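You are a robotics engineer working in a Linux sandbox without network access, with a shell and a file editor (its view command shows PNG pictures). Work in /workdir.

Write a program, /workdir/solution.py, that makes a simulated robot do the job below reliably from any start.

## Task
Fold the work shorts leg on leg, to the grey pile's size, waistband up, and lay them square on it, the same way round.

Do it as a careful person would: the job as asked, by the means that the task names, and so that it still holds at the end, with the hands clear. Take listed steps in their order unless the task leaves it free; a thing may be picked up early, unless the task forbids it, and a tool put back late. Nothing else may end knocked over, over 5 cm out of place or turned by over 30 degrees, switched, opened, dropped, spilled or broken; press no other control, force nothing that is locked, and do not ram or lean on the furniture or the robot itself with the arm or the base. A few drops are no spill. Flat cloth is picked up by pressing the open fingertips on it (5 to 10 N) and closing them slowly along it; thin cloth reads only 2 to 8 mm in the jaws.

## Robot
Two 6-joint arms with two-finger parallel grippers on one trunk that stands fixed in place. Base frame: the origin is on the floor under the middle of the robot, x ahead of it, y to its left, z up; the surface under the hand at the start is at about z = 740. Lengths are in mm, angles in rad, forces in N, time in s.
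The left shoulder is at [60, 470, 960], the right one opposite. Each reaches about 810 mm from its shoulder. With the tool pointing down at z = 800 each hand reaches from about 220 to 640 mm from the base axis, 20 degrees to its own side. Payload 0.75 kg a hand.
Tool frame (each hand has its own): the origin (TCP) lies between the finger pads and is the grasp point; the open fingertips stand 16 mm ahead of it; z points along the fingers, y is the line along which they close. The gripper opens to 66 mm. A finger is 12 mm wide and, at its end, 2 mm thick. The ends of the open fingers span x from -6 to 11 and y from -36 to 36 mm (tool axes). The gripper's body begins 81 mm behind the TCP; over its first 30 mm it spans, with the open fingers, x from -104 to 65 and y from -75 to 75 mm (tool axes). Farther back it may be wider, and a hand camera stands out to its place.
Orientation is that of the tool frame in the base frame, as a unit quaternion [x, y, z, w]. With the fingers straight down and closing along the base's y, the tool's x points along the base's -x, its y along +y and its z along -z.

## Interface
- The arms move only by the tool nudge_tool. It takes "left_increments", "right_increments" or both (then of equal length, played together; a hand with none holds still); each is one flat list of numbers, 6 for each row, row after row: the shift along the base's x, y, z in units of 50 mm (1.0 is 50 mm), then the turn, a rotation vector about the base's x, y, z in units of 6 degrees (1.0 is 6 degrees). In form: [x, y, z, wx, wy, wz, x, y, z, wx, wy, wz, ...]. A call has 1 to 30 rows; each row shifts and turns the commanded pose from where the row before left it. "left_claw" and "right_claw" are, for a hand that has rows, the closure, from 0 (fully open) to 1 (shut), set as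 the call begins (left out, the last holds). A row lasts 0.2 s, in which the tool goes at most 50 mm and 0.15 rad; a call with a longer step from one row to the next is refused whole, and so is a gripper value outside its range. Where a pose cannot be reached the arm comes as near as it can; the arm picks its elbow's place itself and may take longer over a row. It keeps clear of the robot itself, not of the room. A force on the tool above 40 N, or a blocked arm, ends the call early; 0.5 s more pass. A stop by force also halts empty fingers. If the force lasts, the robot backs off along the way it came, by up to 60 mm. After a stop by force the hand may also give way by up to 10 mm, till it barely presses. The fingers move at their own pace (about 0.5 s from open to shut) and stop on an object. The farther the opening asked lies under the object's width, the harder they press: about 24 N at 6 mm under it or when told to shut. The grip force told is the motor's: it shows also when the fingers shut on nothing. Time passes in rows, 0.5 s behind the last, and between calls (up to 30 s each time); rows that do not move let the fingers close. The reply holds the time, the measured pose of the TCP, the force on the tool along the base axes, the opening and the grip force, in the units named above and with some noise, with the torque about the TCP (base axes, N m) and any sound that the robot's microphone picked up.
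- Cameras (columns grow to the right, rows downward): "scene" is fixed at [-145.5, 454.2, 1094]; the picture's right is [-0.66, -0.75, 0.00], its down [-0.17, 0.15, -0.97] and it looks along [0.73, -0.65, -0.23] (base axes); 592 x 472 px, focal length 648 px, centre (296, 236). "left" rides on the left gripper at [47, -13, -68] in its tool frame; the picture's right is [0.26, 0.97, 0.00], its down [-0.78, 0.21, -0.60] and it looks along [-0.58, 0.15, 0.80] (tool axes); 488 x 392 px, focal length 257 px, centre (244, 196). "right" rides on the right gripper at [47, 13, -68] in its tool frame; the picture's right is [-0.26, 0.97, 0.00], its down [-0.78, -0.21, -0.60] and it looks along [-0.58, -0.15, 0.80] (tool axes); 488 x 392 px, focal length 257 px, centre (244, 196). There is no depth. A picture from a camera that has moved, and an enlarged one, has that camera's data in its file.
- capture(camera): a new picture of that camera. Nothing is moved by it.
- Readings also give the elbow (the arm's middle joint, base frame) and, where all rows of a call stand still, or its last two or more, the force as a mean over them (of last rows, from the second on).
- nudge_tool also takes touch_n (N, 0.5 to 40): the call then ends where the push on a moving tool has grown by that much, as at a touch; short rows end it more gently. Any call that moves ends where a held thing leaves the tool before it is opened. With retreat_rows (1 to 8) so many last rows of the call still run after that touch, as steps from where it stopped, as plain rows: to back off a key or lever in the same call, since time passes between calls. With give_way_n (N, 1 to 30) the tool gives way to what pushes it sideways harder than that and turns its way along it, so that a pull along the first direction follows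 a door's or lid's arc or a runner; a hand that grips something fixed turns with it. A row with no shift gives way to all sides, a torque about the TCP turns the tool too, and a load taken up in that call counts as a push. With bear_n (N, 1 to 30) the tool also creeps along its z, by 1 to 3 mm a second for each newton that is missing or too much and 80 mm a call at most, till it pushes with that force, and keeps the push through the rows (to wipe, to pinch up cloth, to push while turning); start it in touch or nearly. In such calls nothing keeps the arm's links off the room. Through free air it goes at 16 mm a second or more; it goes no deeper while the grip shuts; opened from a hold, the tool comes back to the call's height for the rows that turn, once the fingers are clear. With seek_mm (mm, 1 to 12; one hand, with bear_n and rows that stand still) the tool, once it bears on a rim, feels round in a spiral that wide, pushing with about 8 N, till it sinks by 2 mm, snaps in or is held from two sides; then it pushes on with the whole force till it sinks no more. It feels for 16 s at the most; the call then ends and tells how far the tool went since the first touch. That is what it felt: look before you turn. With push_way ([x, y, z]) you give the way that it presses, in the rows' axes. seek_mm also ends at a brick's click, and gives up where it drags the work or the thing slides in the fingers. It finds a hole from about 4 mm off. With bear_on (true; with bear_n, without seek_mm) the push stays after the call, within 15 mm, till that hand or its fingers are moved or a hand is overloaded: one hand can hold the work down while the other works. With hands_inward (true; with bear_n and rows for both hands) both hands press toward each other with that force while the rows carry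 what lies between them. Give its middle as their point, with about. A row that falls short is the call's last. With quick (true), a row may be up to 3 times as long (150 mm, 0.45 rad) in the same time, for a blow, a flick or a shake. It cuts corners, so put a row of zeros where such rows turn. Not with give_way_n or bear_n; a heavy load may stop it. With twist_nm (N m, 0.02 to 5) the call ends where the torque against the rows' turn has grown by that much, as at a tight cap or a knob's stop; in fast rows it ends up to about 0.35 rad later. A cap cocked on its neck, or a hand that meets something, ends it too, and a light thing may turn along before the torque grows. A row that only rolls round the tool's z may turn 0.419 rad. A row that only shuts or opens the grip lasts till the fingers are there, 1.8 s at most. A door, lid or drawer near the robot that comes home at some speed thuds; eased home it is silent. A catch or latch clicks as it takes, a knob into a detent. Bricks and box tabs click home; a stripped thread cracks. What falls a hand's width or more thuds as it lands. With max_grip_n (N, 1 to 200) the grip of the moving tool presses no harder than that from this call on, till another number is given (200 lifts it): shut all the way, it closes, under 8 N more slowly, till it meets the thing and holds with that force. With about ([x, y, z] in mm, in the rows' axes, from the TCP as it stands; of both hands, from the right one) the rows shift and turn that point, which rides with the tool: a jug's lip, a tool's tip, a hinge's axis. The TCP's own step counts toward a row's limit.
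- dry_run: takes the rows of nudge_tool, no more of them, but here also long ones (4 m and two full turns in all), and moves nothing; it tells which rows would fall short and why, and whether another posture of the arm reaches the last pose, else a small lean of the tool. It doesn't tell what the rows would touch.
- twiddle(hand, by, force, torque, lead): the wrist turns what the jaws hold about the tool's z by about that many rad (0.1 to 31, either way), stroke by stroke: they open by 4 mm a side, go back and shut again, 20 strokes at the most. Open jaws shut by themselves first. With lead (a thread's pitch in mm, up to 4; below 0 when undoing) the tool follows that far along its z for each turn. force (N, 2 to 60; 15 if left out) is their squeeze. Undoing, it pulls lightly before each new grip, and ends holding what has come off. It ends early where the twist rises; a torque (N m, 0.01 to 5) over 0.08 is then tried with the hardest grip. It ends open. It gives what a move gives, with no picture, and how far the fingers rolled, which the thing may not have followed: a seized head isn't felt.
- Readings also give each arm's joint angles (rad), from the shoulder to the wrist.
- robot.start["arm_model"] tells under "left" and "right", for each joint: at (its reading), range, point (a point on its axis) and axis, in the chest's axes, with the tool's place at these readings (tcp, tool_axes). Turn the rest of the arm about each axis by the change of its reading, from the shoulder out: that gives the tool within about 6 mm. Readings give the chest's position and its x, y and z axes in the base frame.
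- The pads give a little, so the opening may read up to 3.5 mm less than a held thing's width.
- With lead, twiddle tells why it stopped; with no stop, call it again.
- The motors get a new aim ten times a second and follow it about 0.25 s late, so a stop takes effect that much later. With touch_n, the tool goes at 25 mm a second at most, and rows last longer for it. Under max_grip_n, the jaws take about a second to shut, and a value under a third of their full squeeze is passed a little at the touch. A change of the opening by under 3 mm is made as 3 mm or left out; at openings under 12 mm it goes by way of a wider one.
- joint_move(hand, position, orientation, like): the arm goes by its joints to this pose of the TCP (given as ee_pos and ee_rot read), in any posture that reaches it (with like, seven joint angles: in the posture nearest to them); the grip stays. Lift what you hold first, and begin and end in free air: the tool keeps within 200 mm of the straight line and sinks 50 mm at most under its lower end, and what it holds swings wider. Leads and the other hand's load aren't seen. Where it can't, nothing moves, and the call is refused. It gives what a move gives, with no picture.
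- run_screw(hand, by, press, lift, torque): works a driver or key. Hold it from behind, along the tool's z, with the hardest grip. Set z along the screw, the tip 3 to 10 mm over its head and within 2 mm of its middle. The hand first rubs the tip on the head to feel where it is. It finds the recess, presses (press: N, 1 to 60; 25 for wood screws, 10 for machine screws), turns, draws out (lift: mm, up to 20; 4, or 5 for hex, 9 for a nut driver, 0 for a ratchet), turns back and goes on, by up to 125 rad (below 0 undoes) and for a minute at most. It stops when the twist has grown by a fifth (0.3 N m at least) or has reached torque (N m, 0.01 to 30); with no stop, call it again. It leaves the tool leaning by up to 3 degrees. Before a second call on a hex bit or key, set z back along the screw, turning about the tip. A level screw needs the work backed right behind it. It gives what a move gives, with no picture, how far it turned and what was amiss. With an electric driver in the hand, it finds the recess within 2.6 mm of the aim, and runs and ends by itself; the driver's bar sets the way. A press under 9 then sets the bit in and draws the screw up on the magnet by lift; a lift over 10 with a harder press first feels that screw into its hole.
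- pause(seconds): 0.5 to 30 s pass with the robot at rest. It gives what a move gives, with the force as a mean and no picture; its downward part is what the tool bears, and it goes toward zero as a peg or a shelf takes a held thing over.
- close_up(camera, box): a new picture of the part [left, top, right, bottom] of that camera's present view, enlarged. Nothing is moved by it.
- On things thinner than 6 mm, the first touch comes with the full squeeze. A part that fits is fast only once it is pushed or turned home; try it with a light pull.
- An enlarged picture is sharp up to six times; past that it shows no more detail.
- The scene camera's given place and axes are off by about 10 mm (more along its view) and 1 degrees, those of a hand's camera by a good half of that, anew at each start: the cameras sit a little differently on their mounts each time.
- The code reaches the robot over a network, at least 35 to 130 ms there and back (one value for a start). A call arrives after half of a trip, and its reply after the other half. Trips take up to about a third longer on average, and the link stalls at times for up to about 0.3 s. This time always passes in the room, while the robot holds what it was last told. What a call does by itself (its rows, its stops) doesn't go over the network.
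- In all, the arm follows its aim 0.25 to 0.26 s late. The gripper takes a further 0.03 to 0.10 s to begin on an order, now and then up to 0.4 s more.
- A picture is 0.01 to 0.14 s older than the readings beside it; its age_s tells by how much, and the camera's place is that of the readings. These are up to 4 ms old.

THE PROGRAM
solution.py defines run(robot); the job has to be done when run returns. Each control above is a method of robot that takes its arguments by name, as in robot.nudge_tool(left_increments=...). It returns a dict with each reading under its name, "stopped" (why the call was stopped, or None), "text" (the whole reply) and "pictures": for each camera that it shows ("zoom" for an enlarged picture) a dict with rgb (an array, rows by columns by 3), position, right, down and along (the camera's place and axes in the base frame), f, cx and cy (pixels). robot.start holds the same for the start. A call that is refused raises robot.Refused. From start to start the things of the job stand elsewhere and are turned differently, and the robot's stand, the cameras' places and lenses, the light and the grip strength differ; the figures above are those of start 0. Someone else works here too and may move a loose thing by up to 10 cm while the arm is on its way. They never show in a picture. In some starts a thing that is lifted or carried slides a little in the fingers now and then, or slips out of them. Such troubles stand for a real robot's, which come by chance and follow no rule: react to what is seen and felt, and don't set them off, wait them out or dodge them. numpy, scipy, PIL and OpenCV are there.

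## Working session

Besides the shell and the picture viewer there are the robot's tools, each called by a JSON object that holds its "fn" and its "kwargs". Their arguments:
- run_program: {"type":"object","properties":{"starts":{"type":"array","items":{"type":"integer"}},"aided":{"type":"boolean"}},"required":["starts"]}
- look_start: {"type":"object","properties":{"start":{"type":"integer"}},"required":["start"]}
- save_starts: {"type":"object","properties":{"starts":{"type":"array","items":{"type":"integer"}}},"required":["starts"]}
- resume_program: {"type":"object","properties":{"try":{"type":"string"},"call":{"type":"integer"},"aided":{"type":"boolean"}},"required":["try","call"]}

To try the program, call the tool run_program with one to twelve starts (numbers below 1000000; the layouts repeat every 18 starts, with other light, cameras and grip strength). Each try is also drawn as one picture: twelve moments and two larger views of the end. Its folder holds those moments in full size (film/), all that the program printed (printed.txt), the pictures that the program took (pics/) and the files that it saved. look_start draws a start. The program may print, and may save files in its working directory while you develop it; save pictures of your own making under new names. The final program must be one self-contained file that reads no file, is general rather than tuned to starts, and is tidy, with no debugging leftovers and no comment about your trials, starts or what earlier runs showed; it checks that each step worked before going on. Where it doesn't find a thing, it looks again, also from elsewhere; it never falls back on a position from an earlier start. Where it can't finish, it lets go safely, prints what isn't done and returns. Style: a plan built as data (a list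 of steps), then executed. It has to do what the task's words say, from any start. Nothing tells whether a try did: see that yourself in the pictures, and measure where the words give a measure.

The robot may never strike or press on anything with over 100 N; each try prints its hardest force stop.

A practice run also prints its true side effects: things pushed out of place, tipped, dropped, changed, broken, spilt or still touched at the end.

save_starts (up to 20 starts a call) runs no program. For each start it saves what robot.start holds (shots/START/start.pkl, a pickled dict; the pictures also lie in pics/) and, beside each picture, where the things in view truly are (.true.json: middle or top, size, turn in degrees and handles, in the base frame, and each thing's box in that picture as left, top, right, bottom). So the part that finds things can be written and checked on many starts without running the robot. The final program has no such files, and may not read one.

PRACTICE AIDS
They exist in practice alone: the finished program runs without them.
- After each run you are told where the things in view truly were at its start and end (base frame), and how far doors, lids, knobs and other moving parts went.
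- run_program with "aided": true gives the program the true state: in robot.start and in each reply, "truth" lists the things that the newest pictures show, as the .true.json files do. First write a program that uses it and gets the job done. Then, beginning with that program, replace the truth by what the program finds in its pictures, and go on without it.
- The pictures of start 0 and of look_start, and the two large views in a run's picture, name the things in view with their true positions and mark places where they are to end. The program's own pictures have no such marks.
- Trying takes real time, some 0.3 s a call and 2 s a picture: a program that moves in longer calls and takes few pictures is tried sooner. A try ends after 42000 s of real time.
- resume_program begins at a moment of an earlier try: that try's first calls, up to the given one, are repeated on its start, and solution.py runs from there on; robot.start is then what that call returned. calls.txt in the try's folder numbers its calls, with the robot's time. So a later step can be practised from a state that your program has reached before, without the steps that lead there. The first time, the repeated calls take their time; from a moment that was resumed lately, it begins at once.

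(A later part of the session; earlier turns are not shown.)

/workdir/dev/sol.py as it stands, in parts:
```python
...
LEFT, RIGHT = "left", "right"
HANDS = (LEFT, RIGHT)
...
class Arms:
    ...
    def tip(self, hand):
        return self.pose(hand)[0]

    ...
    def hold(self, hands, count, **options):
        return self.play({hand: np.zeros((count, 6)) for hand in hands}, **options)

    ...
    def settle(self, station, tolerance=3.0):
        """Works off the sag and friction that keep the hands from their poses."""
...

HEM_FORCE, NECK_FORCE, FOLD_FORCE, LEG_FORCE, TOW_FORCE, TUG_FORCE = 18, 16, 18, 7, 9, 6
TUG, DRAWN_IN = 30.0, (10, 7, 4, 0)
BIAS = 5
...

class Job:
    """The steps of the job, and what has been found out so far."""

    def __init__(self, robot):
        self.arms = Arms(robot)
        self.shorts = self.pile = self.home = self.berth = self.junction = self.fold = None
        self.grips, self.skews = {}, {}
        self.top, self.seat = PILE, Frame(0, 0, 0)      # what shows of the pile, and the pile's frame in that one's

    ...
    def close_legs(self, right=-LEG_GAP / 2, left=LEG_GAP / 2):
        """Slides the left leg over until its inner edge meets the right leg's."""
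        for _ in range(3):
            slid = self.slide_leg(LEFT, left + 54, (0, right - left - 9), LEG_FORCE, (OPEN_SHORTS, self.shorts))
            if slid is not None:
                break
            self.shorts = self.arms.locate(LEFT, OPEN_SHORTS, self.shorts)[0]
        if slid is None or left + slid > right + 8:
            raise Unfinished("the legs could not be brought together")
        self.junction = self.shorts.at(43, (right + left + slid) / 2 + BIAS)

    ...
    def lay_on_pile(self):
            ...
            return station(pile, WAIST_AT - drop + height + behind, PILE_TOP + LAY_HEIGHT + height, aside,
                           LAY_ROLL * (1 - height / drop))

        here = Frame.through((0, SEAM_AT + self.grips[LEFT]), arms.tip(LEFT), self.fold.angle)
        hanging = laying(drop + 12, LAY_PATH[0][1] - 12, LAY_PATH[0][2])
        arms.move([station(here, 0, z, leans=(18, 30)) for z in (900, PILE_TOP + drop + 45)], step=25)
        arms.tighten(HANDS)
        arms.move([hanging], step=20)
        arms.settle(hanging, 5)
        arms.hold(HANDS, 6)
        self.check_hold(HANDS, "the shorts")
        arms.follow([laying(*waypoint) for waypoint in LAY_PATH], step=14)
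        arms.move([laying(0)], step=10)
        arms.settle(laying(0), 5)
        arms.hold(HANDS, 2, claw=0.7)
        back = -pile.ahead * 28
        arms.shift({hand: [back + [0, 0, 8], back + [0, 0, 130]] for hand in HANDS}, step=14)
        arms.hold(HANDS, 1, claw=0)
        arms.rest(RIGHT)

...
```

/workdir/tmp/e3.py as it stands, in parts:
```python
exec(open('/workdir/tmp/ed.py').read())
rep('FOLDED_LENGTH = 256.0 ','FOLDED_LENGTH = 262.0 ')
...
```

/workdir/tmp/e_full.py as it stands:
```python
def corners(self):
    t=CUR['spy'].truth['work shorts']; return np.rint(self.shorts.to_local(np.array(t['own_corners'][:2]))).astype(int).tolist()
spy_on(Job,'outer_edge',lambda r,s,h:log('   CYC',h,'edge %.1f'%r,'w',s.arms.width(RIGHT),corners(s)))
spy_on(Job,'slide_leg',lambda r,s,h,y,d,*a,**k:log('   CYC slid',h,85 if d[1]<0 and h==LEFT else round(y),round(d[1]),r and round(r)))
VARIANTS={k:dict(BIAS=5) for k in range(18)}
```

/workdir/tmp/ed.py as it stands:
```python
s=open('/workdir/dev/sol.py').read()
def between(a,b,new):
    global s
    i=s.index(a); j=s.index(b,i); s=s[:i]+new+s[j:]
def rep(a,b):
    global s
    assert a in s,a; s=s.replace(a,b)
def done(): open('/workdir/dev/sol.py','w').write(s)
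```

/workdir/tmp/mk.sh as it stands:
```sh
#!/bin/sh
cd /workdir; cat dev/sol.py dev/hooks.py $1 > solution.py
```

```bash
cd /workdir && cat > tmp/p1.py <<'EOF'
exec(open('/workdir/tmp/ed.py').read())
between('HEM_FORCE, NECK_FORCE','class Job:','''# How hard the fingertips press on the cloth, in N.
HEM_FORCE, NECK_FORCE, FOLD_FORCE, LEG_FORCE, TOW_FORCE, TUG_FORCE = 18, 16, 18, 7, 9, 6
# The least openings that tell of both plies in the jaws.
HEM_BITE, NECK_BITE, FOLD_BITE = 2.8, 3.1, 4.8

HEM_BIAS = 5.0                  # the hem is pinched this far left of where the legs meet
TUG = 30.0                      # the stroke that tests the left leg's hold
DRAWN_IN = (10, 7, 4, 0)        # how far a caught left leg stays drawn in, attempt by attempt

LAY_ANGLE, PARK_ANGLE = 42.0, 29.0      # the halved shorts' turn, as laid down and beside the berth
OVERSHOOT = 24.0                        # in sliding them there
# The hands' ways in laying leg on leg: distance still to go, and height over the bench.
SIDE_LAY = {RIGHT: [(338, 308), (328, 258), (245, 212), (115, 125), (24, 40), (0, 14)],
            LEFT: [(235, 250), (225, 205), (158, 163), (81, 91), (18, 34), (0, 14)]}

SEAM_DEPTH, EDGE_DEPTHS = 36.0, (40.0, 48.0, 56.0)      # the second fold's grips, from the seam and the outer edge
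FOLD_SLANT, PICK_LEAN = 3.0, 38                         # that fold's turn to the hem, and the right hand's lean there
SEAM_AT, WAIST_AT = 148.0, 138.0                        # where seam and waistband go, in the pile's frame
LAY_ROLL, LAY_HEIGHT = 18.0, 18.0                       # the hands' roll and height over the pile as they let go
# The fold line's way onto the pile: height still to go, and its offsets ahead and to the right.
LAY_PATH = [(221, 20, 33), (152, 42, 37), (136, 4, 16), (80, 0, 4), (25, 0, 0)]


''')
rep('(right + left + slid) / 2 + BIAS)','(right + left + slid) / 2 + HEM_BIAS)')
rep('''        arms.settle(hanging, 5)
        arms.hold(HANDS, 6)
''','''        arms.settle(hanging, 5)
        # A taut fold line holds the hands together and splays what hangs from it, so it is given some slack.
        strain = self.grips[LEFT] - self.grips[RIGHT] - np.linalg.norm(arms.tip(LEFT) - arms.tip(RIGHT))
        self.grips[RIGHT] += np.clip(1.5 * (strain - 2), 0, 10)
        arms.hold(HANDS, 6)
''')
done()
EOF
python3 tmp/p1.py; sed -i 's/dict(BIAS=5)/dict(BIAS=HEM_BIAS)/' tmp/e_full.py; tmp/mk.sh tmp/e_full.py; python3 dev/mock2.py 1 6 7 2>&1 | grep -v "right table\|hands near"; python3 -m pyflakes dev/sol.py 2>&1 | head; awk 'length>120{print FILENAME": "FNR": "length}' dev/sol.py; python3 - <<'EOF'
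import re
s=open('/workdir/dev/sol.py').read()
for n in set(re.findall(r'def (\w+)',s))|set(re.findall(r'\b([A-Z][A-Z_]{2,})\b',s)):
    if len(re.findall(r'\b'+n+r'\b',s))<2: print('unused',n)
EOF
```

```text
start 1
  time 312 calls 181
   BERTH (393,475,3.1) (399,147,2.0)
start 6
  time 336 calls 195
   BERTH (335,609,2.1) (389,134,8.0)
start 7
  time 304 calls 178
   BERTH (415,435,6.0) (411,167,-6.0)
python3.13: No module named pyflakes
dev/sol.py: 222: 123
dev/sol.py: 476: 123
dev/sol.py: 546: 124
dev/sol.py: 603: 125
dev/sol.py: 687: 122
dev/sol.py: 802: 125
dev/sol.py: 829: 121
dev/sol.py: 831: 128
dev/sol.py: 960: 122
unused TCP
unused MORPH_CROSS
```

```bash
cd /workdir; wc dev/sol.py; cat dev/sol.py | sed -n 1,420p
```

```text
 1196  7545 62385 dev/sol.py
"""Folds the work shorts leg on leg and stacks them, waistband up, on the grey pile.

The shorts are lifted by their middle line, so that the legs hang back to back, and laid down on
their side. They are then lifted by the second fold line and draped on the pile. That takes both
hands, and only the left one reaches the pile, so the pile is slid to the middle of the bench for
it and slid back afterwards.

Lengths are in mm and angles in degrees, joint angles in rad. A pose is (fingertip middle,
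rotation) in the base frame, corrected for the arm's own errors, which are measured first.
"""
from collections import namedtuple
from contextlib import suppress
from itertools import product

import cv2
import numpy as np
from scipy.optimize import least_squares
from scipy.sparse.csgraph import connected_components
from scipy.spatial import cKDTree
from scipy.spatial.transform import Rotation

LEFT, RIGHT = "left", "right"
HANDS = (LEFT, RIGHT)
SIDE = {LEFT: -1, RIGHT: 1}
OTHER = {LEFT: RIGHT, RIGHT: LEFT}
SHOULDER = {LEFT: np.array([60.0, 470, 960]), RIGHT: np.array([60.0, -470, 960])}
REST = {LEFT: (330, 470, 1000), RIGHT: (330, -400, 1000)}
UPPER_ARM, FOREARM, WRIST_TO_TCP, ELBOW_OFFSET = 305.9, 300.0, 200.0, 0.1974
TIP, UP = np.array([0.0, 0, 16]), np.array([0.0, 0, 1])
PRESS_DOWN = {"push_way": [0, 0, -1]}

BENCH, CLOTH, PILE_EDGE, PILE_TOP = 740.0, 744.0, 762.0, 772.0
LENGTH = 480.0          # hem to waistband
WAIST = 394.0           # along the waistband of the open shorts
FOLDED_LENGTH = 268.0   # waistband to the second fold
RIDGE = 407.0           # between the two grips on the middle line
LEG_GAP = 62.0          # between the legs, where they are pinched
LEG_EDGE = 306.0        # middle line to a leg's outer edge, near the hem
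HALF_OPENING = 33.0
PILE_HALF_SIZE = (139.0, 158.5)

# Outlines, anticlockwise. The shorts' origin is the middle of the hem, with x toward the waistband.
RIGHT_HALF = [(189, 0), (186, -7), (176, -13), (140, -20), (60, -29), (0, -35), (0, -317), (100, -306),
              (170, -297), (188, -286), (210, -283), (240, -278), (280, -269), (320, -256), (360, -240),
              (400, -221), (435, -201), (450, -198), (480, -197)]
OPEN_OUTLINE = RIGHT_HALF + [(x, -y) for x, y in RIGHT_HALF[:0:-1]]
HALVED_OUTLINE = RIGHT_HALF + [(480, 0)]
PILE_OUTLINE = [(136, 151), (-128, 151), (-131, 100), (-135, 0), (-138, -112), (-125, -127), (-100, -139),
                (-50, -147), (0, -150), (51, -151), (52, -138), (66, -135), (67, -56), (85, -44),
                (110, -38), (137, -36)]
FOLDED_OUTLINE = [(131, 153), (-139, 149), (-138, -133), (-50, -141), (50, -148), (72, -135), (72, -60), (95, -46),
                  (135, -38), (131, 50)]

# Where the open fingers may stand in the left camera's picture; the right one is its mirror image.
FINGER_ZONES = [[(0, 82), (165, 88), (186, 150), (76, 392), (0, 392)],
                [(330, 134), (488, 198), (488, 392), (330, 392), (294, 195)]]
# Calibration views: camera place, the spot looked at, and the bearing of the picture's lower edge.
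SURVEY_VIEWS = {
    RIGHT: [((400, -60, 1150), (420, 0), 200), ((350, -250, 1050), (400, -150), 180),
            ((450, -130, 1020), (430, -130), -90), ((250, -60, 1030), (430, 0), 10),
            ((420, -120, 1150), (420, -100), 90)],
    LEFT: [((400, 250, 1150), (400, 200), 180), ((350, 150, 1050), (400, 150), -90),
           ((250, 130, 1030), (430, 60), -10), ((450, 150, 1020), (430, 130), 90),
           ((400, 100, 1120), (420, 0), 150)],
}
# Expected size of an arm's errors: six joint zeros, camera turn, camera shift, focal length in percent.
ERROR_SIZE = np.array([2.0] * 6 + [0.6] * 3 + [6.0] * 3 + [1.0])
# How the pile is pushed, by the way along y: the slant at which it travels, the fingers' skew and lean to that,
# their distance from its middle, and their range along its edge.
Edge = namedtuple("Edge", "slant skew lean distance least most")
PUSHED_EDGE = {-1: Edge(-1, 0, 0, 162, -55, 45), 1: Edge(-12, 5, 20, 162, -35, 30)}
PLATFORM_CLEAR = 192.0  # the least x at which the pile stays off the robot's platform


class Unfinished(Exception):
    """A step did not work and cannot be put right."""


# ---------------------------------------------------------------- geometry

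def unit(vector):
    return np.asarray(vector, float) / np.linalg.norm(vector)


def heading(angle):
    return np.array([np.cos(np.radians(angle)), np.sin(np.radians(angle)), 0.0])


def bearing(vector):
    return np.degrees(np.arctan2(vector[1], vector[0]))


def wrapped(angle):
    return (angle + 180) % 360 - 180


def at_height(point, z):
    return np.array([point[0], point[1], z], float)


def level_distance(a, b):
    return np.hypot(a[0] - b[0], a[1] - b[1])


def turned(points, angle):
    """Plane points turned about the origin."""
    c, s, _ = heading(angle)
    return np.asarray(points, float) @ np.array([[c, s], [-s, c]])


class Frame:
    """A place and a turn on the bench."""

    def __init__(self, x, y, angle):
        self.origin, self.angle = np.array([x, y], float), angle
        self.ahead, self.left = heading(angle), heading(angle + 90)

    @classmethod
    def through(cls, local, point, angle):
        """The frame with this turn in which `point` has the coordinates `local`."""
        return cls(*(np.asarray(point)[:2] - turned(local, angle)), angle)

    def at(self, x, y, z=CLOTH):
        return at_height(self.to_base([x, y]), z)

    def to_base(self, points):
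        return self.origin + turned(points, self.angle)

    def to_local(self, points):
        return turned(np.asarray(points)[..., :2] - self.origin, -self.angle)


# ---------------------------------------------------------------- arm model

def leaned(rotation, lean, toward):
    """The rotation tipped so that the fingers point by `lean` toward a bearing."""
    return Rotation.from_rotvec(np.radians(lean) * heading(toward - 90)) * rotation


def fingers_down(yaw, lean=0):
    """Jaws level and closing across the bearing `yaw`, fingers pointing by `lean` along it."""
    return leaned(Rotation.from_euler("z", yaw, degrees=True) * Rotation.from_quat([0, 1, 0, 0]), lean, yaw)


def solve_joints(hand, tip, rotation):
    """The six joint angles for a pose, and the distance from the shoulder to the wrist."""
    tool = rotation.as_matrix()
    wrist = tip - (WRIST_TO_TCP + TIP[2]) * tool[:, 2] - SHOULDER[hand]
    stretch = np.linalg.norm(wrist)
    d = np.clip(stretch, 50, UPPER_ARM + FOREARM - 0.01)
    waist, rise = np.arctan2(wrist[1], wrist[0]), np.arcsin(wrist[2] / stretch)
    upper = rise + np.arccos((UPPER_ARM ** 2 + d * d - FOREARM ** 2) / (2 * UPPER_ARM * d))
    fore = rise - np.arccos((FOREARM ** 2 + d * d - UPPER_ARM ** 2) / (2 * FOREARM * d))
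    shoulder = np.pi / 2 - upper - ELBOW_OFFSET
    m = Rotation.from_euler("ZY", [waist, -fore]).as_matrix().T @ np.c_[tool[:, 2], tool[:, 1], -tool[:, 0]]
    return np.array([waist, shoulder, np.pi / 2 - fore - shoulder, np.arctan2(m[1, 0], -m[2, 0]),
                     np.arccos(np.clip(m[0, 0], -1, 1)), np.arctan2(m[0, 1], m[0, 2])]), stretch


def joint_axes(hand, q):
    """Direction and a point of each joint's axis."""
    waist = Rotation.from_euler("z", q[0])
    upper = np.pi / 2 - q[1] - ELBOW_OFFSET
    elbow = SHOULDER[hand] + UPPER_ARM * waist.apply([np.cos(upper), 0, np.sin(upper)])
    fore = waist * Rotation.from_euler("YX", [q[1] + q[2] - np.pi / 2, q[3]])
    across, along = waist.apply([0, 1, 0]), fore.apply([1, 0, 0])
    wrist = elbow + FOREARM * along
    directions = [(0, 0, 1), across, across, along, fore.apply([0, 1, 0]),
                  fore.apply([np.cos(q[4]), 0, -np.sin(q[4])])]
    return np.array(directions), np.array([SHOULDER[hand], SHOULDER[hand], elbow, wrist, wrist, wrist])


def joint_shift(axes, offsets):
    """The turn and shift that the tool undergoes when the joints move on by these angles."""
    turn, shift = np.eye(3), np.zeros(3)
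    steps = Rotation.from_rotvec(axes[0] * np.radians(offsets)[:, None]).as_matrix()
    for step, point in zip(steps[::-1], axes[1][::-1]):
        turn, shift = step @ turn, step @ (shift - point) + point
    return turn, shift


def read_joints(hand, reply):
    j, side = reply[hand + "_joint angles"], SIDE[hand]
    return np.array([side * j[0], j[1], j[3], side * j[4], j[5], side * j[6]])


def reachable(hand, tip, rotation, stretch_limit=582):
    q, stretch = solve_joints(hand, tip, rotation)
    return (stretch < stretch_limit and -1.7 < q[1] < 1.17 and 0.1 < q[2] < 2.95
            and abs(q[3]) < 2.9 and 0.2 < q[4] < 2.08 and abs(q[5]) < 2.95)


def hands_gap(one, other):
    """Roughly the room between two grippers at these poses."""
    balls = np.array([[0, 0, -20, 40], [-50, 0, -112, 70], [25, 0, -100, 75], [0, 0, -200, 50]])
    first, second = (tip + rotation.apply(balls[:, :3]) for tip, rotation in (one, other))
    return (np.linalg.norm(first[:, None] - second, axis=2) - balls[:, 3] - balls[:, 3:]).min()


def stretched(hand, tip, rotation):
    """The pose, leaned away from the shoulder no more than is needed to reach it."""
    tip = np.asarray(tip, float)
    for lean in range(0, 80, 2):
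        candidate = leaned(rotation, lean, bearing(tip - SHOULDER[hand]))
        q, stretch = solve_joints(hand, tip, candidate)
        if stretch < 584 and q[4] < 2.05:
            break
    return tip, candidate


def level_grip(hand, point, yaw, leans=range(0, 50, 2), skews=(0,)):
    """The rotation with level jaws that reaches a point on the bench, as near the first lean and skew as can be."""
    options = sorted(product(leans, skews), key=lambda o: abs(o[0] - leans[0]) + 0.7 * abs(o[1]))
    for lean, skew in options:
        if reachable(hand, at_height(point, BENCH), fingers_down(yaw + skew, lean), 586):
            return fingers_down(yaw + skew, lean)
    return None


def carrying(hand, tip, yaw, least_lean, least_roll):
    """A pose for holding the fold line across the bearing `yaw`, leaned along that line as little as can be."""
    options = sorted(product(range(int(least_lean), 70, 2), np.arange(least_roll, 40, 2)), key=lambda o: o[0] + 0.3 * o[1])
    for lean, roll in options:
        rotation = leaned(fingers_down(yaw + 90 * SIDE[hand], lean), roll, yaw)
        if solve_joints(hand, tip, rotation)[1] < 584:
            return tip, rotation
    return None


def camera_mount(hand):
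    """The camera's place from the fingertips, and its right, down and along, in tool axes."""
    side = SIDE[hand]
    along = unit([-0.577, -0.15 * side, 0.802])
    down = unit(np.cross(along, [-0.26 * side, 0.966, 0]))
    return np.array([47, 13 * side, -68]) - TIP, np.c_[np.cross(down, along), down, along]


def camera_pose(hand, place, spot, spin):
    """The pose from which the camera at `place` looks at a spot on the bench."""
    offset, mount = camera_mount(hand)
    along = unit(at_height(spot, CLOTH) - place)
    right = unit(np.cross(heading(spin), along))
    rotation = Rotation.from_matrix(np.c_[right, np.cross(along, right), along] @ mount.T)
    return np.asarray(place) - rotation.apply(offset), rotation


# ---------------------------------------------------------------- pictures

def finger_mask(hand):
    mask = cv2.fillPoly(np.zeros((392, 488), "u1"), [np.array(zone) for zone in FINGER_ZONES], 1) > 0
    return mask if hand == LEFT else mask[:, ::-1]


def hues(rgb):
    """Red and blue relative to green, and the brightness, all as logarithms."""
    red, green, blue = np.log(cv2.GaussianBlur(rgb.astype("f4"), (0, 0), 1.0) + 2).transpose(2, 0, 1)
    return np.array([red - green, blue - green, green])


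def wood_tint(views):
    """The wood's hue in one camera, as the redder of the commonest pair of hues that differ like wood and shorts."""
    red, blue, light = np.hstack([view.hues[:, ~finger_mask(view.hand)] for view in views])
    lit = light > np.percentile(light, 25)
    counts = cv2.GaussianBlur(np.histogram2d(red[lit], blue[lit], 240, [(-1.2, 1.2)] * 2)[0], (0, 0), 2)
    pairs = counts * np.roll(counts, (19, -7), (0, 1))
    return np.array(np.unravel_index(pairs.argmax(), pairs.shape)) / 100 - 1.2


def colour_masks(hand, hue, tint):
    """Wood, green cloth and grey cloth, told apart by their hue relative to the wood's."""
    red, blue, light = hue[0] - tint[0], hue[1] - tint[1], hue[2]
    tan = (red > -0.08) & (red < 0.25) & (abs(blue) < 0.2) & (light > np.percentile(light, 55))
    if tan.sum() < 300:
        wood = 0, 0, np.percentile(light, 95)
    else:
        tan &= red > np.percentile(red[tan], 85) - 0.07
        wood = [np.median(channel[tan]) for channel in (red, blue, light)]
    red, blue, light = red - wood[0], blue - wood[1], light - wood[2]
    zones = finger_mask(hand)
    fingers = cv2.dilate((zones & ((light < -1.15) | (blue > 0.23))).astype("u1"), np.ones((5, 5), "u1")) > 0
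    masks = {"wood": (red > -0.11) & (red < 0.2) & (blue < 0.2) & (light > -2.2) & ~fingers,
             "green": ((red <= -0.11) & (red > -0.45) & (blue < 0.23) & (blue + red < 0.03)
                       & (light > -2.3) & ~fingers),
             "grey": (red < -0.08) & (red > -0.42) & (blue > 0.25) & (light > -1.6) & ~zones}
    return {name: cv2.morphologyEx(mask.astype("u1"), cv2.MORPH_OPEN, np.ones((3, 3), "u1"))
            for name, mask in masks.items()}


def border_pixels(inside, outside):
    """Pixels where one mask borders on another, with their outward normals."""
    _, labels, stats, _ = cv2.connectedComponentsWithStats(inside)
    inside = inside * (stats[:, 4] > 400)[labels].astype("u1")
    rows, columns = np.nonzero(inside > cv2.erode(inside, cv2.getStructuringElement(cv2.MORPH_CROSS, (3, 3))))
    smooth = cv2.GaussianBlur(inside.astype("f4"), (0, 0), 2.5)
    normals = -np.c_[cv2.Sobel(smooth, -1, 1, 0)[rows, columns], cv2.Sobel(smooth, -1, 0, 1)[rows, columns]]
    normals /= np.linalg.norm(normals, axis=1, keepdims=True) + 1e-9
    pixels, keep = np.c_[columns, rows].astype(float), np.ones(len(rows), bool)
    for mask, step in ((outside, 3), (outside, 6), (inside, -3), (inside, -6)):
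        probes = np.rint(pixels + normals * step).astype(int) + 6
        keep &= np.pad(mask, 6)[probes[:, 1], probes[:, 0]] > 0
    return (pixels + 0.5 + 0.45 * normals)[keep], normals[keep]


def fingertip_pixels(views):
    """The corner of each fingertip, from the dark shape that stays put in all of a hand's pictures."""
    mirror = views[0].hand == RIGHT
    light = np.max([cv2.GaussianBlur(view.rgb[..., 1].astype("f4"), (0, 0), 0.8) for view in views], 0)
    light = light[:, ::-1] if mirror else light
    dark = light < (np.median(light[200:300, 20:80]) + np.median(light[60:180, 200:290])) / 2
    labels = cv2.connectedComponents(cv2.morphologyEx(dark.astype("u1"), cv2.MORPH_OPEN, np.ones((3, 3), "u1")))[1]
    corners = []
    for (left, top, right, bottom), way in (((90, 60, 220, 230), (0.7, -0.7)), ((280, 100, 400, 260), (-0.25, -0.97))):
        window = labels[top:bottom, left:right]
        rows, columns = np.nonzero(window == np.bincount(window[window > 0], minlength=1).argmax())
        pixels = np.c_[columns + left, rows + top] + 0.5
        reach = pixels @ way
        corners.append(pixels[reach > reach.max() - 1].mean(0) + 2 * np.array(way))
    return np.array([(488 - u if mirror else u, v) for u, v in corners])


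class View:
    """A picture of a hand's camera, with the arm's readings at that moment."""

    def __init__(self, hand, picture, reply):
        self.hand, self.rgb, self.focal = hand, picture["rgb"], picture["f"]
        self.centre = np.array([picture["cx"], picture["cy"]])
        self.place = np.array(picture["position"], float)
        self.axes = np.c_[picture["right"], picture["down"], picture["along"]]
        self.tool = Rotation.from_quat(reply[hand + "_ee_rot"]).as_matrix()
        self.joints = joint_axes(hand, read_joints(hand, reply))
        self.hues = hues(self.rgb)

    def border(self, shape, tint):
        masks = colour_masks(self.hand, self.hues, tint)
        return border_pixels(masks[shape.colour], sum(masks[name] for name in shape.ground))

    def on_plane(self, pixels, z, errors):
        """Where the pixels lie in a level plane, given the arm's errors."""
        turn, shift = joint_shift(self.joints, errors[:6])
        place = turn @ (self.place + self.tool @ errors[9:12]) + shift
        axes = turn @ Rotation.from_rotvec(self.tool @ np.radians(errors[6:9])).as_matrix() @ self.axes
        rays = np.c_[(pixels - self.centre) * (1 + errors[12] / 100) / self.focal, np.ones(len(pixels))] @ axes.T
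        return place[:2] + rays[:, :2] * ((z - place[2]) / np.minimum(rays[:, 2:], -0.05))

    def edge(self, border, z, errors):
        """A border as points and outward normals in a level plane."""
        pixels, normals = border
        points = self.on_plane(pixels, z, errors)
        tangents = self.on_plane(pixels + normals[:, ::-1] * [1, -1], z, errors) - points
        return points, turned(tangents / np.linalg.norm(tangents, axis=1, keepdims=True), -90)

    def fingertip_misfit(self, corners, errors):
        """How far the fingertips show from where the camera's errors would put them, in pixels."""
        offset, mount = camera_mount(self.hand)
        tips = np.array([[5.5, -HALF_OPENING * SIDE[self.hand] * s, 0] for s in (-1, 1)])
        rays = (tips - offset - errors[9:12]) @ Rotation.from_rotvec(np.radians(errors[6:9])).as_matrix() @ mount
        return (self.centre + self.focal * rays[:, :2] / rays[:, 2:] / (1 + errors[12] / 100) - corners).ravel()


class Shape:
    """A known outline that can be fitted to edges seen on the bench."""

    def __init__(self, corners, colour, z, ground=("wood",)):
        self.colour, self.z, self.ground = colour, z, ground
        corners = np.array(corners, float)
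        points, normals = [], []
        for a, b in zip(corners, np.roll(corners, -1, 0)):
            count = max(1, round(np.linalg.norm(b - a) / 2))
            points += list(np.linspace(a, b, count, endpoint=False))
            normals += [turned(unit(b - a), -90)] * count
        self.points, self.normals = np.array(points), np.array(normals)
        self.tree = cKDTree(np.c_[self.points, 25 * self.normals])

    def match(self, frame, points, normals, gate):
        """For each edge point the outline point that it belongs to, and whether it lies within the gate."""
        local, facing = frame.to_local(points), turned(normals, -frame.angle)
        index = self.tree.query(np.c_[local, 25 * facing])[1]
        near = np.linalg.norm(local - self.points[index], axis=1) < gate
        return index, near & ((facing * self.normals[index]).sum(1) > 0.7)

    def gaps(self, frame, points, index):
        return ((frame.to_local(points) - self.points[index]) * self.normals[index]).sum(1)

    def search(self, points, normals, angles):
        """A rough frame: each pair of like-facing edge and outline points votes for a place."""
        thin = max(1, len(points) // 250)
        points, normals, best = points[::thin], normals[::thin], (-1, None)
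        for angle in angles:
            seen, known = np.nonzero(normals @ turned(self.normals[::3], angle).T > 0.96)
            places = points[seen] - turned(self.points[::3], angle)[known]
            votes, xs, ys = np.histogram2d(*places.T, bins=(np.arange(0, 900, 8), np.arange(-600, 900, 8)))
            votes = cv2.GaussianBlur(votes, (0, 0), 0.8)
            i, j = np.unravel_index(votes.argmax(), votes.shape)
            if votes[i, j] > best[0]:
                best = votes[i, j], Frame(xs[i] + 4, ys[j] + 4, angle)
        return best[1]

    def fit(self, points, normals, angles):
        """The best frame, and the share of the outline that the edges bear out."""
        if len(points) < 60:
            return None, 0.0
        frame = self.search(points, normals, angles)
        for gate in (35, 25, 18, 14):
            index, near = self.match(frame, points, normals, gate)
            if near.sum() < 40:
                return None, 0.0
            frame = Frame(*least_squares(lambda x: self.gaps(Frame(*x), points[near], index[near]),
                                         [*frame.origin, frame.angle], loss="soft_l1", f_scale=2).x)
        seen = cKDTree(frame.to_local(points[near])).query(self.points)[0] < 14
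        pinned = np.linalg.eigvalsh(self.normals[seen].T @ self.normals[seen])[0] > 25
        return frame, seen.mean() * pinned


OPEN_SHORTS = Shape(OPEN_OUTLINE, "green", CLOTH)
HALVED_SHORTS = Shape(HALVED_OUTLINE, "green", CLOTH + 2)
PILE = Shape(PILE_OUTLINE, "grey", PILE_EDGE)
FOLDED_SHORTS = Shape(FOLDED_OUTLINE, "green", PILE_TOP + 16, ("wood", "grey"))


def calibrate(views, tints):
```

```bash
cd /workdir; sed -n 421,800p dev/sol.py
```

```text
    """Both arms' errors and the open shorts' frame that best explain all the views, and how well each agrees."""
    borders = [tuple(part[::3] for part in view.border(OPEN_SHORTS, tints[view.hand])) for view in views]
    own = {hand: [view for view in views if view.hand == hand] for hand in HANDS}
    tips = {hand: fingertip_pixels(own[hand]) for hand in HANDS}

    def unpack(x):
        return {LEFT: x[:13], RIGHT: x[13:26]}, Frame(*x[26:])

    def misfit(x, matches):
        errors, frame = unpack(x)
        parts = [OPEN_SHORTS.gaps(frame, view.on_plane(pixels[near], CLOTH, errors[view.hand]), index[near]) / 5
                 for view, (pixels, _), (index, near) in zip(views, borders, matches)]
        parts += [own[hand][0].fingertip_misfit(tips[hand], errors[hand]) / 4 for hand in HANDS]
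        return np.concatenate(parts + [errors[hand] / ERROR_SIZE for hand in HANDS])

    edges = [view.edge(border, CLOTH, np.zeros(13)) for view, border in zip(views, borders)]
    frames = [OPEN_SHORTS.fit(*edge, range(-24, 25, 3))[0] for edge in edges]
    if any(frame is None for frame in frames):
        return None, None, [0.0]
    x = np.r_[np.zeros(26), np.median([[*frame.origin, frame.angle] for frame in frames], 0)]
    for gate in (20, 20, 12, 8):
        matches = [OPEN_SHORTS.match(frame, *edge, gate) for frame, edge in zip(frames, edges)]
        x = least_squares(misfit, x, loss="soft_l1", args=(matches,), max_nfev=12).x
        errors, frame = unpack(x)
        edges = [view.edge(border, CLOTH, errors[view.hand]) for view, border in zip(views, borders)]
        frames = [frame] * len(views)
    return errors, frame, [OPEN_SHORTS.match(frame, *edge, 8)[1].mean() for edge in edges]


def edge_place(frame, edges, axis, sign, span, expected):
    """Where, along an axis of the frame, the edge facing that way lies within a span of the other axis; else None."""
    local, facing = frame.to_local(edges[0]), turned(edges[1], -frame.angle)
    chosen = (facing[:, axis] * sign > 0.7) & (abs(local[:, axis] - expected) < 70)
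    chosen &= (local[:, 1 - axis] > span[0]) & (local[:, 1 - axis] < span[1])
    return np.median(local[chosen, axis]) if chosen.sum() > 8 else None


def waistband_middle(points, normals, hem):
    """The frame at the middle of the waistband's edge, pointing away from the lifted hem; None if unclear."""
    far = points[np.linalg.norm(points - hem[:2], axis=1) > 150]
    if len(far) < 100:
        return None
    frame = Frame(*hem[:2], bearing(far.mean(0) - hem[:2]))
    for _ in range(2):
        local, facing = frame.to_local(points), turned(normals, -frame.angle)
        band = local[(facing[:, 0] > 0.45) & (local[:, 0] > 100) & (local[:, 0] < 520) & (abs(local[:, 1]) < 260)]
        if len(band) < 80:
            return None
        labels = connected_components(np.linalg.norm(band[:, None] - band, axis=2) < 10)[1]
        band = band[labels == np.bincount(labels).argmax()]
        band = band[np.argsort(band[:, 1])]
        if len(band) < 80:
            return None
        line = frame.to_base([band[0], *(part.mean(0) for part in np.array_split(band, 20)), band[-1]])
        run = np.r_[0, np.cumsum(np.linalg.norm(np.diff(line, axis=0), axis=1))]
        right, middle, left = np.transpose([np.interp(run[-1] / 2 + np.array([-90, 0, 90]), run, axis) for axis in line.T])
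        frame = Frame(*hem[:2], bearing(left - right) - 90)
    return Frame(*middle, frame.angle) if abs(run[-1] - WAIST) < 30 else None


# ---------------------------------------------------------------- moving and looking

class Arms:
    """Moves the hands and takes pictures, allowing for the arms' errors."""

    def __init__(self, robot):
        self.robot, self.reply = robot, robot.start
        self.errors, self.tints = {hand: np.zeros(13) for hand in HANDS}, {}

    def read_pose(self, hand):
        rotation = Rotation.from_quat(self.reply[hand + "_ee_rot"])
        return np.array(self.reply[hand + "_ee_pos"], float), rotation

    def pose(self, hand):
        tcp, rotation = self.read_pose(hand)
        turn, shift = joint_shift(joint_axes(hand, read_joints(hand, self.reply)), self.errors[hand][:6])
        return turn @ (tcp + rotation.apply(TIP)) + shift, Rotation.from_matrix(turn) * rotation

    def tip(self, hand):
        return self.pose(hand)[0]

    def width(self, hand):
        return self.reply[hand + "_width"]

    def pressing(self, hand):
        return self.reply[hand + "_wrist_force"][2] > 9

    def as_read(self, hand, tip, rotation):
        """The TCP and rotation that the arm reads when it truly has this pose."""
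        axes = joint_axes(hand, solve_joints(hand, tip, rotation)[0])
        turn, shift = joint_shift(axes, -self.errors[hand][:6])
        return turn @ (tip - rotation.apply(TIP)) + shift, Rotation.from_matrix(turn) * rotation

    def play(self, rows, claw=None, **options):
        """Plays the rows of each hand; False if they were cut short."""
        for first in range(0, len(next(iter(rows.values()))), 30):
            call = {hand + "_increments": np.ravel(rows[hand][first:first + 30]).tolist() for hand in rows}
            if claw is not None:
                call.update({hand + "_claw": claw for hand in rows})
            self.reply = self.robot.nudge_tool(**call, **options)
            if self.reply["stopped"] or "out of reach" in self.reply["text"]:
                return False
        return True

    def hold(self, hands, count, **options):
        return self.play({hand: np.zeros((count, 6)) for hand in hands}, **options)

    def move(self, stations, step=40, wait=0, **options):
        """Moves the hands together through stations, each of which gives a pose for every moving hand."""
        now = {hand: self.read_pose(hand) for hand in stations[0]}
        rows = {hand: [] for hand in now}
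        for station in stations:
            goal = {hand: self.as_read(hand, *station[hand]) for hand in now}
            legs = {hand: (goal[hand][0] - now[hand][0], (goal[hand][1] * now[hand][1].inv()).as_rotvec())
                    for hand in now}
            count = 1 + int(max(max(np.linalg.norm(shift) / step, np.linalg.norm(turn) / 0.12)
                                for shift, turn in legs.values()))
            for hand, (shift, turn) in legs.items():
                rows[hand] += [np.r_[shift / 50, np.degrees(turn) / 6] / count] * count
            now = goal
        return self.play({hand: rows[hand] + [np.zeros(6)] * wait for hand in rows}, **options)

    def follow(self, stations, step):
        """Moves through stations; if that is cut short, goes on with those that are still ahead."""
        if not self.move(stations, step):
            gaps = [sum(np.linalg.norm(pose[0] - self.tip(hand)) for hand, pose in station.items()) for station in stations]
            self.move(stations[np.argmin(gaps) + 1:] or stations[-1:], step)

    def settle(self, station, tolerance=3.0):
        """Works off the sag and friction that keep the hands from their poses."""
        for _ in range(4):
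            off = {hand: pose for hand, pose in station.items()
                   if np.linalg.norm(pose[0] - self.tip(hand)) > tolerance
                   or np.degrees((pose[1] * self.pose(hand)[1].inv()).magnitude()) > 0.4 * tolerance}
            if not off or any(map(self.pressing, off)) or not self.move([off], step=20):
                return

    def swing(self, hand, tip, rotation):
        """Takes an empty hand to a pose by its joints."""
        tcp, read = self.as_read(hand, np.asarray(tip, float), rotation)
        q, side = solve_joints(hand, tcp + read.apply(TIP), read)[0], SIDE[hand]
        like = [side * q[0], q[1], 0, q[2], side * q[3], q[4], side * q[5]]
        self.reply = self.robot.joint_move(hand=hand, position=tcp.tolist(), orientation=read.as_quat().tolist(),
                                           like=[float(angle) for angle in like])

    def rest(self, hand):
        if self.tip(hand)[2] < 840:
            self.lift([hand], 100)
        self.swing(hand, REST[hand], fingers_down(0))

    def snap(self, hand):
        reply = self.robot.capture(camera=hand)
        return View(hand, reply["pictures"][hand], {**self.reply, **reply})

    def edges(self, hand, shape):
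        """The edges of the shape's colour in a new picture, as points and normals at the shape's height."""
        view = self.snap(hand)
        return view.edge(view.border(shape, self.tints[hand]), shape.z, self.errors[hand])

    def clutter(self, hand):
        """Bench points that a new picture shows covered by something other than the shorts."""
        view = self.snap(hand)
        masks = colour_masks(hand, view.hues, self.tints[hand])
        other = (masks["wood"] + masks["green"] + finger_mask(hand) == 0).astype("u1")
        rows, columns = np.nonzero(cv2.morphologyEx(other, cv2.MORPH_OPEN, np.ones((7, 7), "u1"))[::3, ::3])
        return view.on_plane(3 * np.c_[columns, rows] + 0.5, BENCH, self.errors[hand])

    def aim(self, hand, points, height=1140, elsewhere=False):
        """Takes the camera where the most of these bench points show past the fingers."""
        middle = (points.min(0) + points.max(0)) / 2
        offset, mount = camera_mount(hand)
        hidden, joints, here = finger_mask(hand), read_joints(hand, self.reply), self.tip(hand)
        toward, other = bearing(SHOULDER[hand][:2] - middle), self.pose(OTHER[hand])
        options = []
        places = [(0, 0), (60, 0), (120, 0), (200, 0), (130, -40), (130, 40), (220, -35), (220, 35)]
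        for (back, aside), drop, spin in product(places, (0, 50), range(-180, 180, 15)):
            place = at_height(middle, height - drop) + back * heading(toward + aside)
            tip, rotation = camera_pose(hand, place, middle, spin)
            if not reachable(hand, tip, rotation) or tip[0] < 260 or hands_gap((tip, rotation), other) < 40:
                continue
            if elsewhere and np.linalg.norm(tip - here) < 50:
                continue
            rays = (np.c_[points, np.full(len(points), CLOTH)] - tip - rotation.apply(offset)) @ rotation.as_matrix() @ mount
            u, v = (np.array([244, 196]) + 257 * rays[:, :2] / rays[:, 2:]).T.astype(int)
            shown = (abs(u - 244) < 225) & (abs(v - 196) < 178) & ~hidden[v.clip(0, 391), u.clip(0, 487)]
            cost = 0.0007 * back + 0.012 * abs(solve_joints(hand, tip, rotation)[0] - joints).sum() - shown.mean()
            options.append((cost, tip, rotation))
        for _, tip, rotation in sorted(options, key=lambda option: option[0])[:12]:
            with suppress(self.robot.Refused):
                return self.swing(hand, tip, rotation)
        raise Unfinished("the camera cannot be brought over the work")

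    def locate(self, hand, shape, guess, views=2, spread=24):
        """Finds a shape near a guessed frame. Returns its frame and the edges seen."""
        points, normals, unseen = np.zeros((0, 2)), np.zeros((0, 2)), np.ones(len(shape.points), bool)
        for count in range(1, views + 3):
            outline = guess.to_base(shape.points)
            self.aim(hand, np.r_[outline[::20], outline[unseen][::2]], elsewhere=count > 1)
            seen = self.edges(hand, shape)
            points, normals = np.r_[points, seen[0]], np.r_[normals, seen[1]]
            frame, share = shape.fit(points, normals, guess.angle + np.arange(-spread, spread + 1, 3))
            if share > 0.8 or share > 0.45 and count >= views:
                return frame, (points, normals)
            if share > 0.25:
                guess = frame
            if len(points):
                unseen = cKDTree(points).query(guess.to_base(shape.points))[0] > 15
        raise Unfinished(f"the {shape.colour} shorts cannot be made out")

    def still_there(self, hand, shape, frame):
        """False if a new picture shows that the shape no longer lies at its frame."""
        points, normals = self.edges(hand, shape)
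        close = np.linalg.norm(points - self.tip(hand)[:2], axis=1) < 250
        return close.sum() < 100 or shape.match(frame, points[close], normals[close], 22)[1].mean() > 0.3

    def lower(self, station, sight=None, claw=0.0):
        """Brings the hands to just over their poses; False if they do not get there or the thing in sight has moved."""
        near = {hand: (tip + 12 * UP, rotation) for hand, (tip, rotation) in station.items()}
        try:
            for hand, (tip, rotation) in near.items():
                self.swing(hand, *stretched(hand, tip + 95 * UP, rotation))
        except self.robot.Refused:
            return False
        if sight and not self.still_there(next(iter(station)), *sight):
            return False
        self.move([{hand: stretched(hand, tip + [0, 0, 35], rotation) for hand, (tip, rotation) in near.items()}],
                  claw=claw)
        self.move([near], step=20)
        self.settle(near)
        return all(self.tip(hand)[2] < near[hand][0][2] + 6 for hand in near)

    def tipping(self, hand):
        """The moment that a load on one finger alone puts on the tool."""
        axis = np.cross(self.pose(hand)[1].apply([0, 1, 0]), UP)
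        return axis * (axis @ self.reply[hand + "_moment"])

    def pinch(self, hands, force):
        """Presses the fingertips on the cloth, rolls the hands so that both fingers bear, and closes them slowly."""
        unloaded = {hand: self.tipping(hand) for hand in hands}
        self.hold(hands, 13, bear_n=force, **PRESS_DOWN)
        share = {hand: (self.tipping(hand) - unloaded[hand]) / (force * HALF_OPENING / 1000) for hand in hands}
        if any(np.linalg.norm(share[hand]) > 0.4 for hand in hands):
            self.play({hand: np.outer([1, 1, 0, 0], np.r_[0, 0, 0, share[hand].clip(-1, 1) / 6]) for hand in hands},
                      bear_n=force, **PRESS_DOWN)
        self.hold(hands, 4, bear_n=force, claw=1, max_grip_n=19, **PRESS_DOWN)
        self.tighten(hands)

    def unpinch(self, station, force):
        """Sets the hands down where they pinched and opens them along the cloth, which spreads it again."""
        self.move([{hand: (tip + 6 * UP, rotation) for hand, (tip, rotation) in station.items()}], step=15)
        self.hold(station, 9, bear_n=force / 2, **PRESS_DOWN)
        self.hold(station, 5, bear_n=force / 2, claw=0, **PRESS_DOWN)
        self.lift(station, 90)

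    def pick_up(self, hands):
        self.lift(hands, 45)
        self.tighten(hands)

    def tighten(self, hands):
        """Shuts the jaws anew, since their force fades as the cloth between them gives."""
        for limit in (18, 200):
            self.hold(hands, 1, claw=1, max_grip_n=limit)

    def shift(self, ways, step=20, **options):
        """Moves each hand through offsets from where it stands."""
        poses = {hand: self.pose(hand) for hand in ways}
        self.move([{hand: stretched(hand, poses[hand][0] + offset, poses[hand][1]) for hand, offset in zip(ways, offsets)}
                   for offsets in zip(*ways.values())], step=step, **options)

    def lift(self, hands, height):
        """Raises the hands; after pressing, the first move is partly spent on easing the press."""
        goal = {hand: stretched(hand, self.tip(hand) + [0, 0, height], self.pose(hand)[1]) for hand in hands}
        self.move([goal], step=20)
        if any(self.tip(hand)[2] < goal[hand][0][2] - 0.4 * height for hand in hands):
            self.move([goal], step=20)

    def slide(self, hand, paths, force, away=0):
        """Presses the open fingertips down, draws them along paths of poses and lifts them off."""
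        self.hold([hand], 9, bear_n=force, **PRESS_DOWN)
        start = self.tip(hand)
        for path in paths:
            stations = [{hand: (at_height(tip, start[2]), rotation)} for tip, rotation in path]
            for _ in range(5):
                self.move(stations, step=9, wait=2, bear_n=force, **PRESS_DOWN)
                stations, lag = stations[-1:], at_height(path[-1][0] - self.tip(hand), 0)
                if np.linalg.norm(lag) < 7:
                    break
        slid, back = self.tip(hand) - start, -lag.clip(-25, 25) + away
        self.shift({hand: [back + [0, 0, 2 * force], back + [0, 0, 2 * force + 110]]}, step=25)
        return slid


def push_path(start, goal, count=8):
    """The frames of the pushed edge along which the pile, sliding square to it, gets from start to goal.

    Each comes with the offset along that edge at which the push has to act to turn the pile as needed.
    """
    chord = goal.origin - start.origin
    sign = int(np.sign(chord[1]))
    slant = PUSHED_EDGE[sign].slant
    first, last = (heading(frame.angle + slant + 90)[:2] * sign * np.linalg.norm(chord) for frame in (start, goal))
    square, cube = 3 * chord - 2 * first - last, first + last - 2 * chord
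    frames, offsets = [], []
    for s in np.linspace(0, 1, count + 1):
        speed, bend = first + 2 * square * s + 3 * cube * s * s, 2 * square + 6 * cube * s
        frames.append(Frame(*(start.origin + first * s + square * s * s + cube * s ** 3), bearing(speed * sign) - 90))
        offsets.append(sign * (speed[0] * bend[1] - speed[1] * bend[0]) / np.linalg.norm(speed) ** 3 * 140 ** 2)
    return frames, np.array(offsets)


def best_goal(pile, goals):
    """Of frames that each come with a cost, the one for which that and the strain of the push are least."""
    def cost(goal):
        strain = abs(push_path(pile, goal[0])[1]).max()
        return goal[1] + 0.5 * strain + max(0, strain - 40)
    return min(goals, key=cost)[0]


def berths(angle):
    """Places where the right hand can load the pile, each with a cost that grows with its turn from `angle`."""
    places = []
    for turn, shift in product(range(-18, 11, 2), range(-12, 25, 4)):
        x = Frame.through((-108, -87), (294 + shift, 0), turn).origin[0]
        ahead, aside = turned((140, -87), turn) + [x, 0] - SHOULDER[RIGHT][:2]
        y = np.sqrt(720 ** 2 - ahead ** 2) - aside
        if y > 132:
            places.append((Frame(x, y, turn), 1.5 * abs(shift) + abs(turn - angle)))
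    return places


def rearmost(pile):
    return pile.to_base(np.multiply(PILE_HALF_SIZE, [(-1, -1), (-1, 1)]))[:, 0].min()


def clearance(shorts, pile):
    """How far the pile stays from the halved shorts' seam."""
    return shorts.to_local(pile.to_base(PILE.points))[:, 1].min()


# ---------------------------------------------------------------- the job

# How hard the fingertips press on the cloth, in N.
HEM_FORCE, NECK_FORCE, FOLD_FORCE, LEG_FORCE, TOW_FORCE, TUG_FORCE = 18, 16, 18, 7, 9, 6
# The least openings that tell of both plies in the jaws.
HEM_BITE, NECK_BITE, FOLD_BITE = 2.8, 3.1, 4.8

HEM_BIAS = 5.0                  # the hem is pinched this far left of where the legs meet
TUG = 30.0                      # the stroke that tests the left leg's hold
DRAWN_IN = (10, 7, 4, 0)        # how far a caught left leg stays drawn in, attempt by attempt

LAY_ANGLE, PARK_ANGLE = 42.0, 29.0      # the halved shorts' turn, as laid down and beside the berth
OVERSHOOT = 24.0                        # in sliding them there
# The hands' ways in laying leg on leg: distance still to go, and height over the bench.
SIDE_LAY = {RIGHT: [(338, 308), (328, 258), (245, 212), (115, 125), (24, 40), (0, 14)],
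            LEFT: [(235, 250), (225, 205), (158, 163), (81, 91), (18, 34), (0, 14)]}

SEAM_DEPTH, EDGE_DEPTHS = 36.0, (40.0, 48.0, 56.0)      # the second fold's grips, from the seam and the outer edge
FOLD_SLANT, PICK_LEAN = 3.0, 38                         # that fold's turn to the hem, and the right hand's lean there
SEAM_AT, WAIST_AT = 148.0, 138.0                        # where seam and waistband go, in the pile's frame
LAY_ROLL, LAY_HEIGHT = 18.0, 18.0                       # the hands' roll and height over the pile as they let go
# The fold line's way onto the pile: height still to go, and its offsets ahead and to the right.
LAY_PATH = [(221, 20, 33), (152, 42, 37), (136, 4, 16), (80, 0, 4), (25, 0, 0)]


class Job:
    """The steps of the job, and what has been found out so far."""

    def __init__(self, robot):
        self.arms = Arms(robot)
        self.shorts = self.pile = self.home = self.berth = self.junction = self.fold = None
        self.grips, self.skews = {}, {}
        self.top, self.seat = PILE, Frame(0, 0, 0)      # what shows of the pile, and the pile's frame in that one's

    def survey(self):
        """Looks at the open shorts from many sides, which gives their place and the arms' errors."""
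        arms = self.arms
        for _ in range(3):
            views = []
            arms.rest(LEFT)
            for hand in (RIGHT, LEFT):
```

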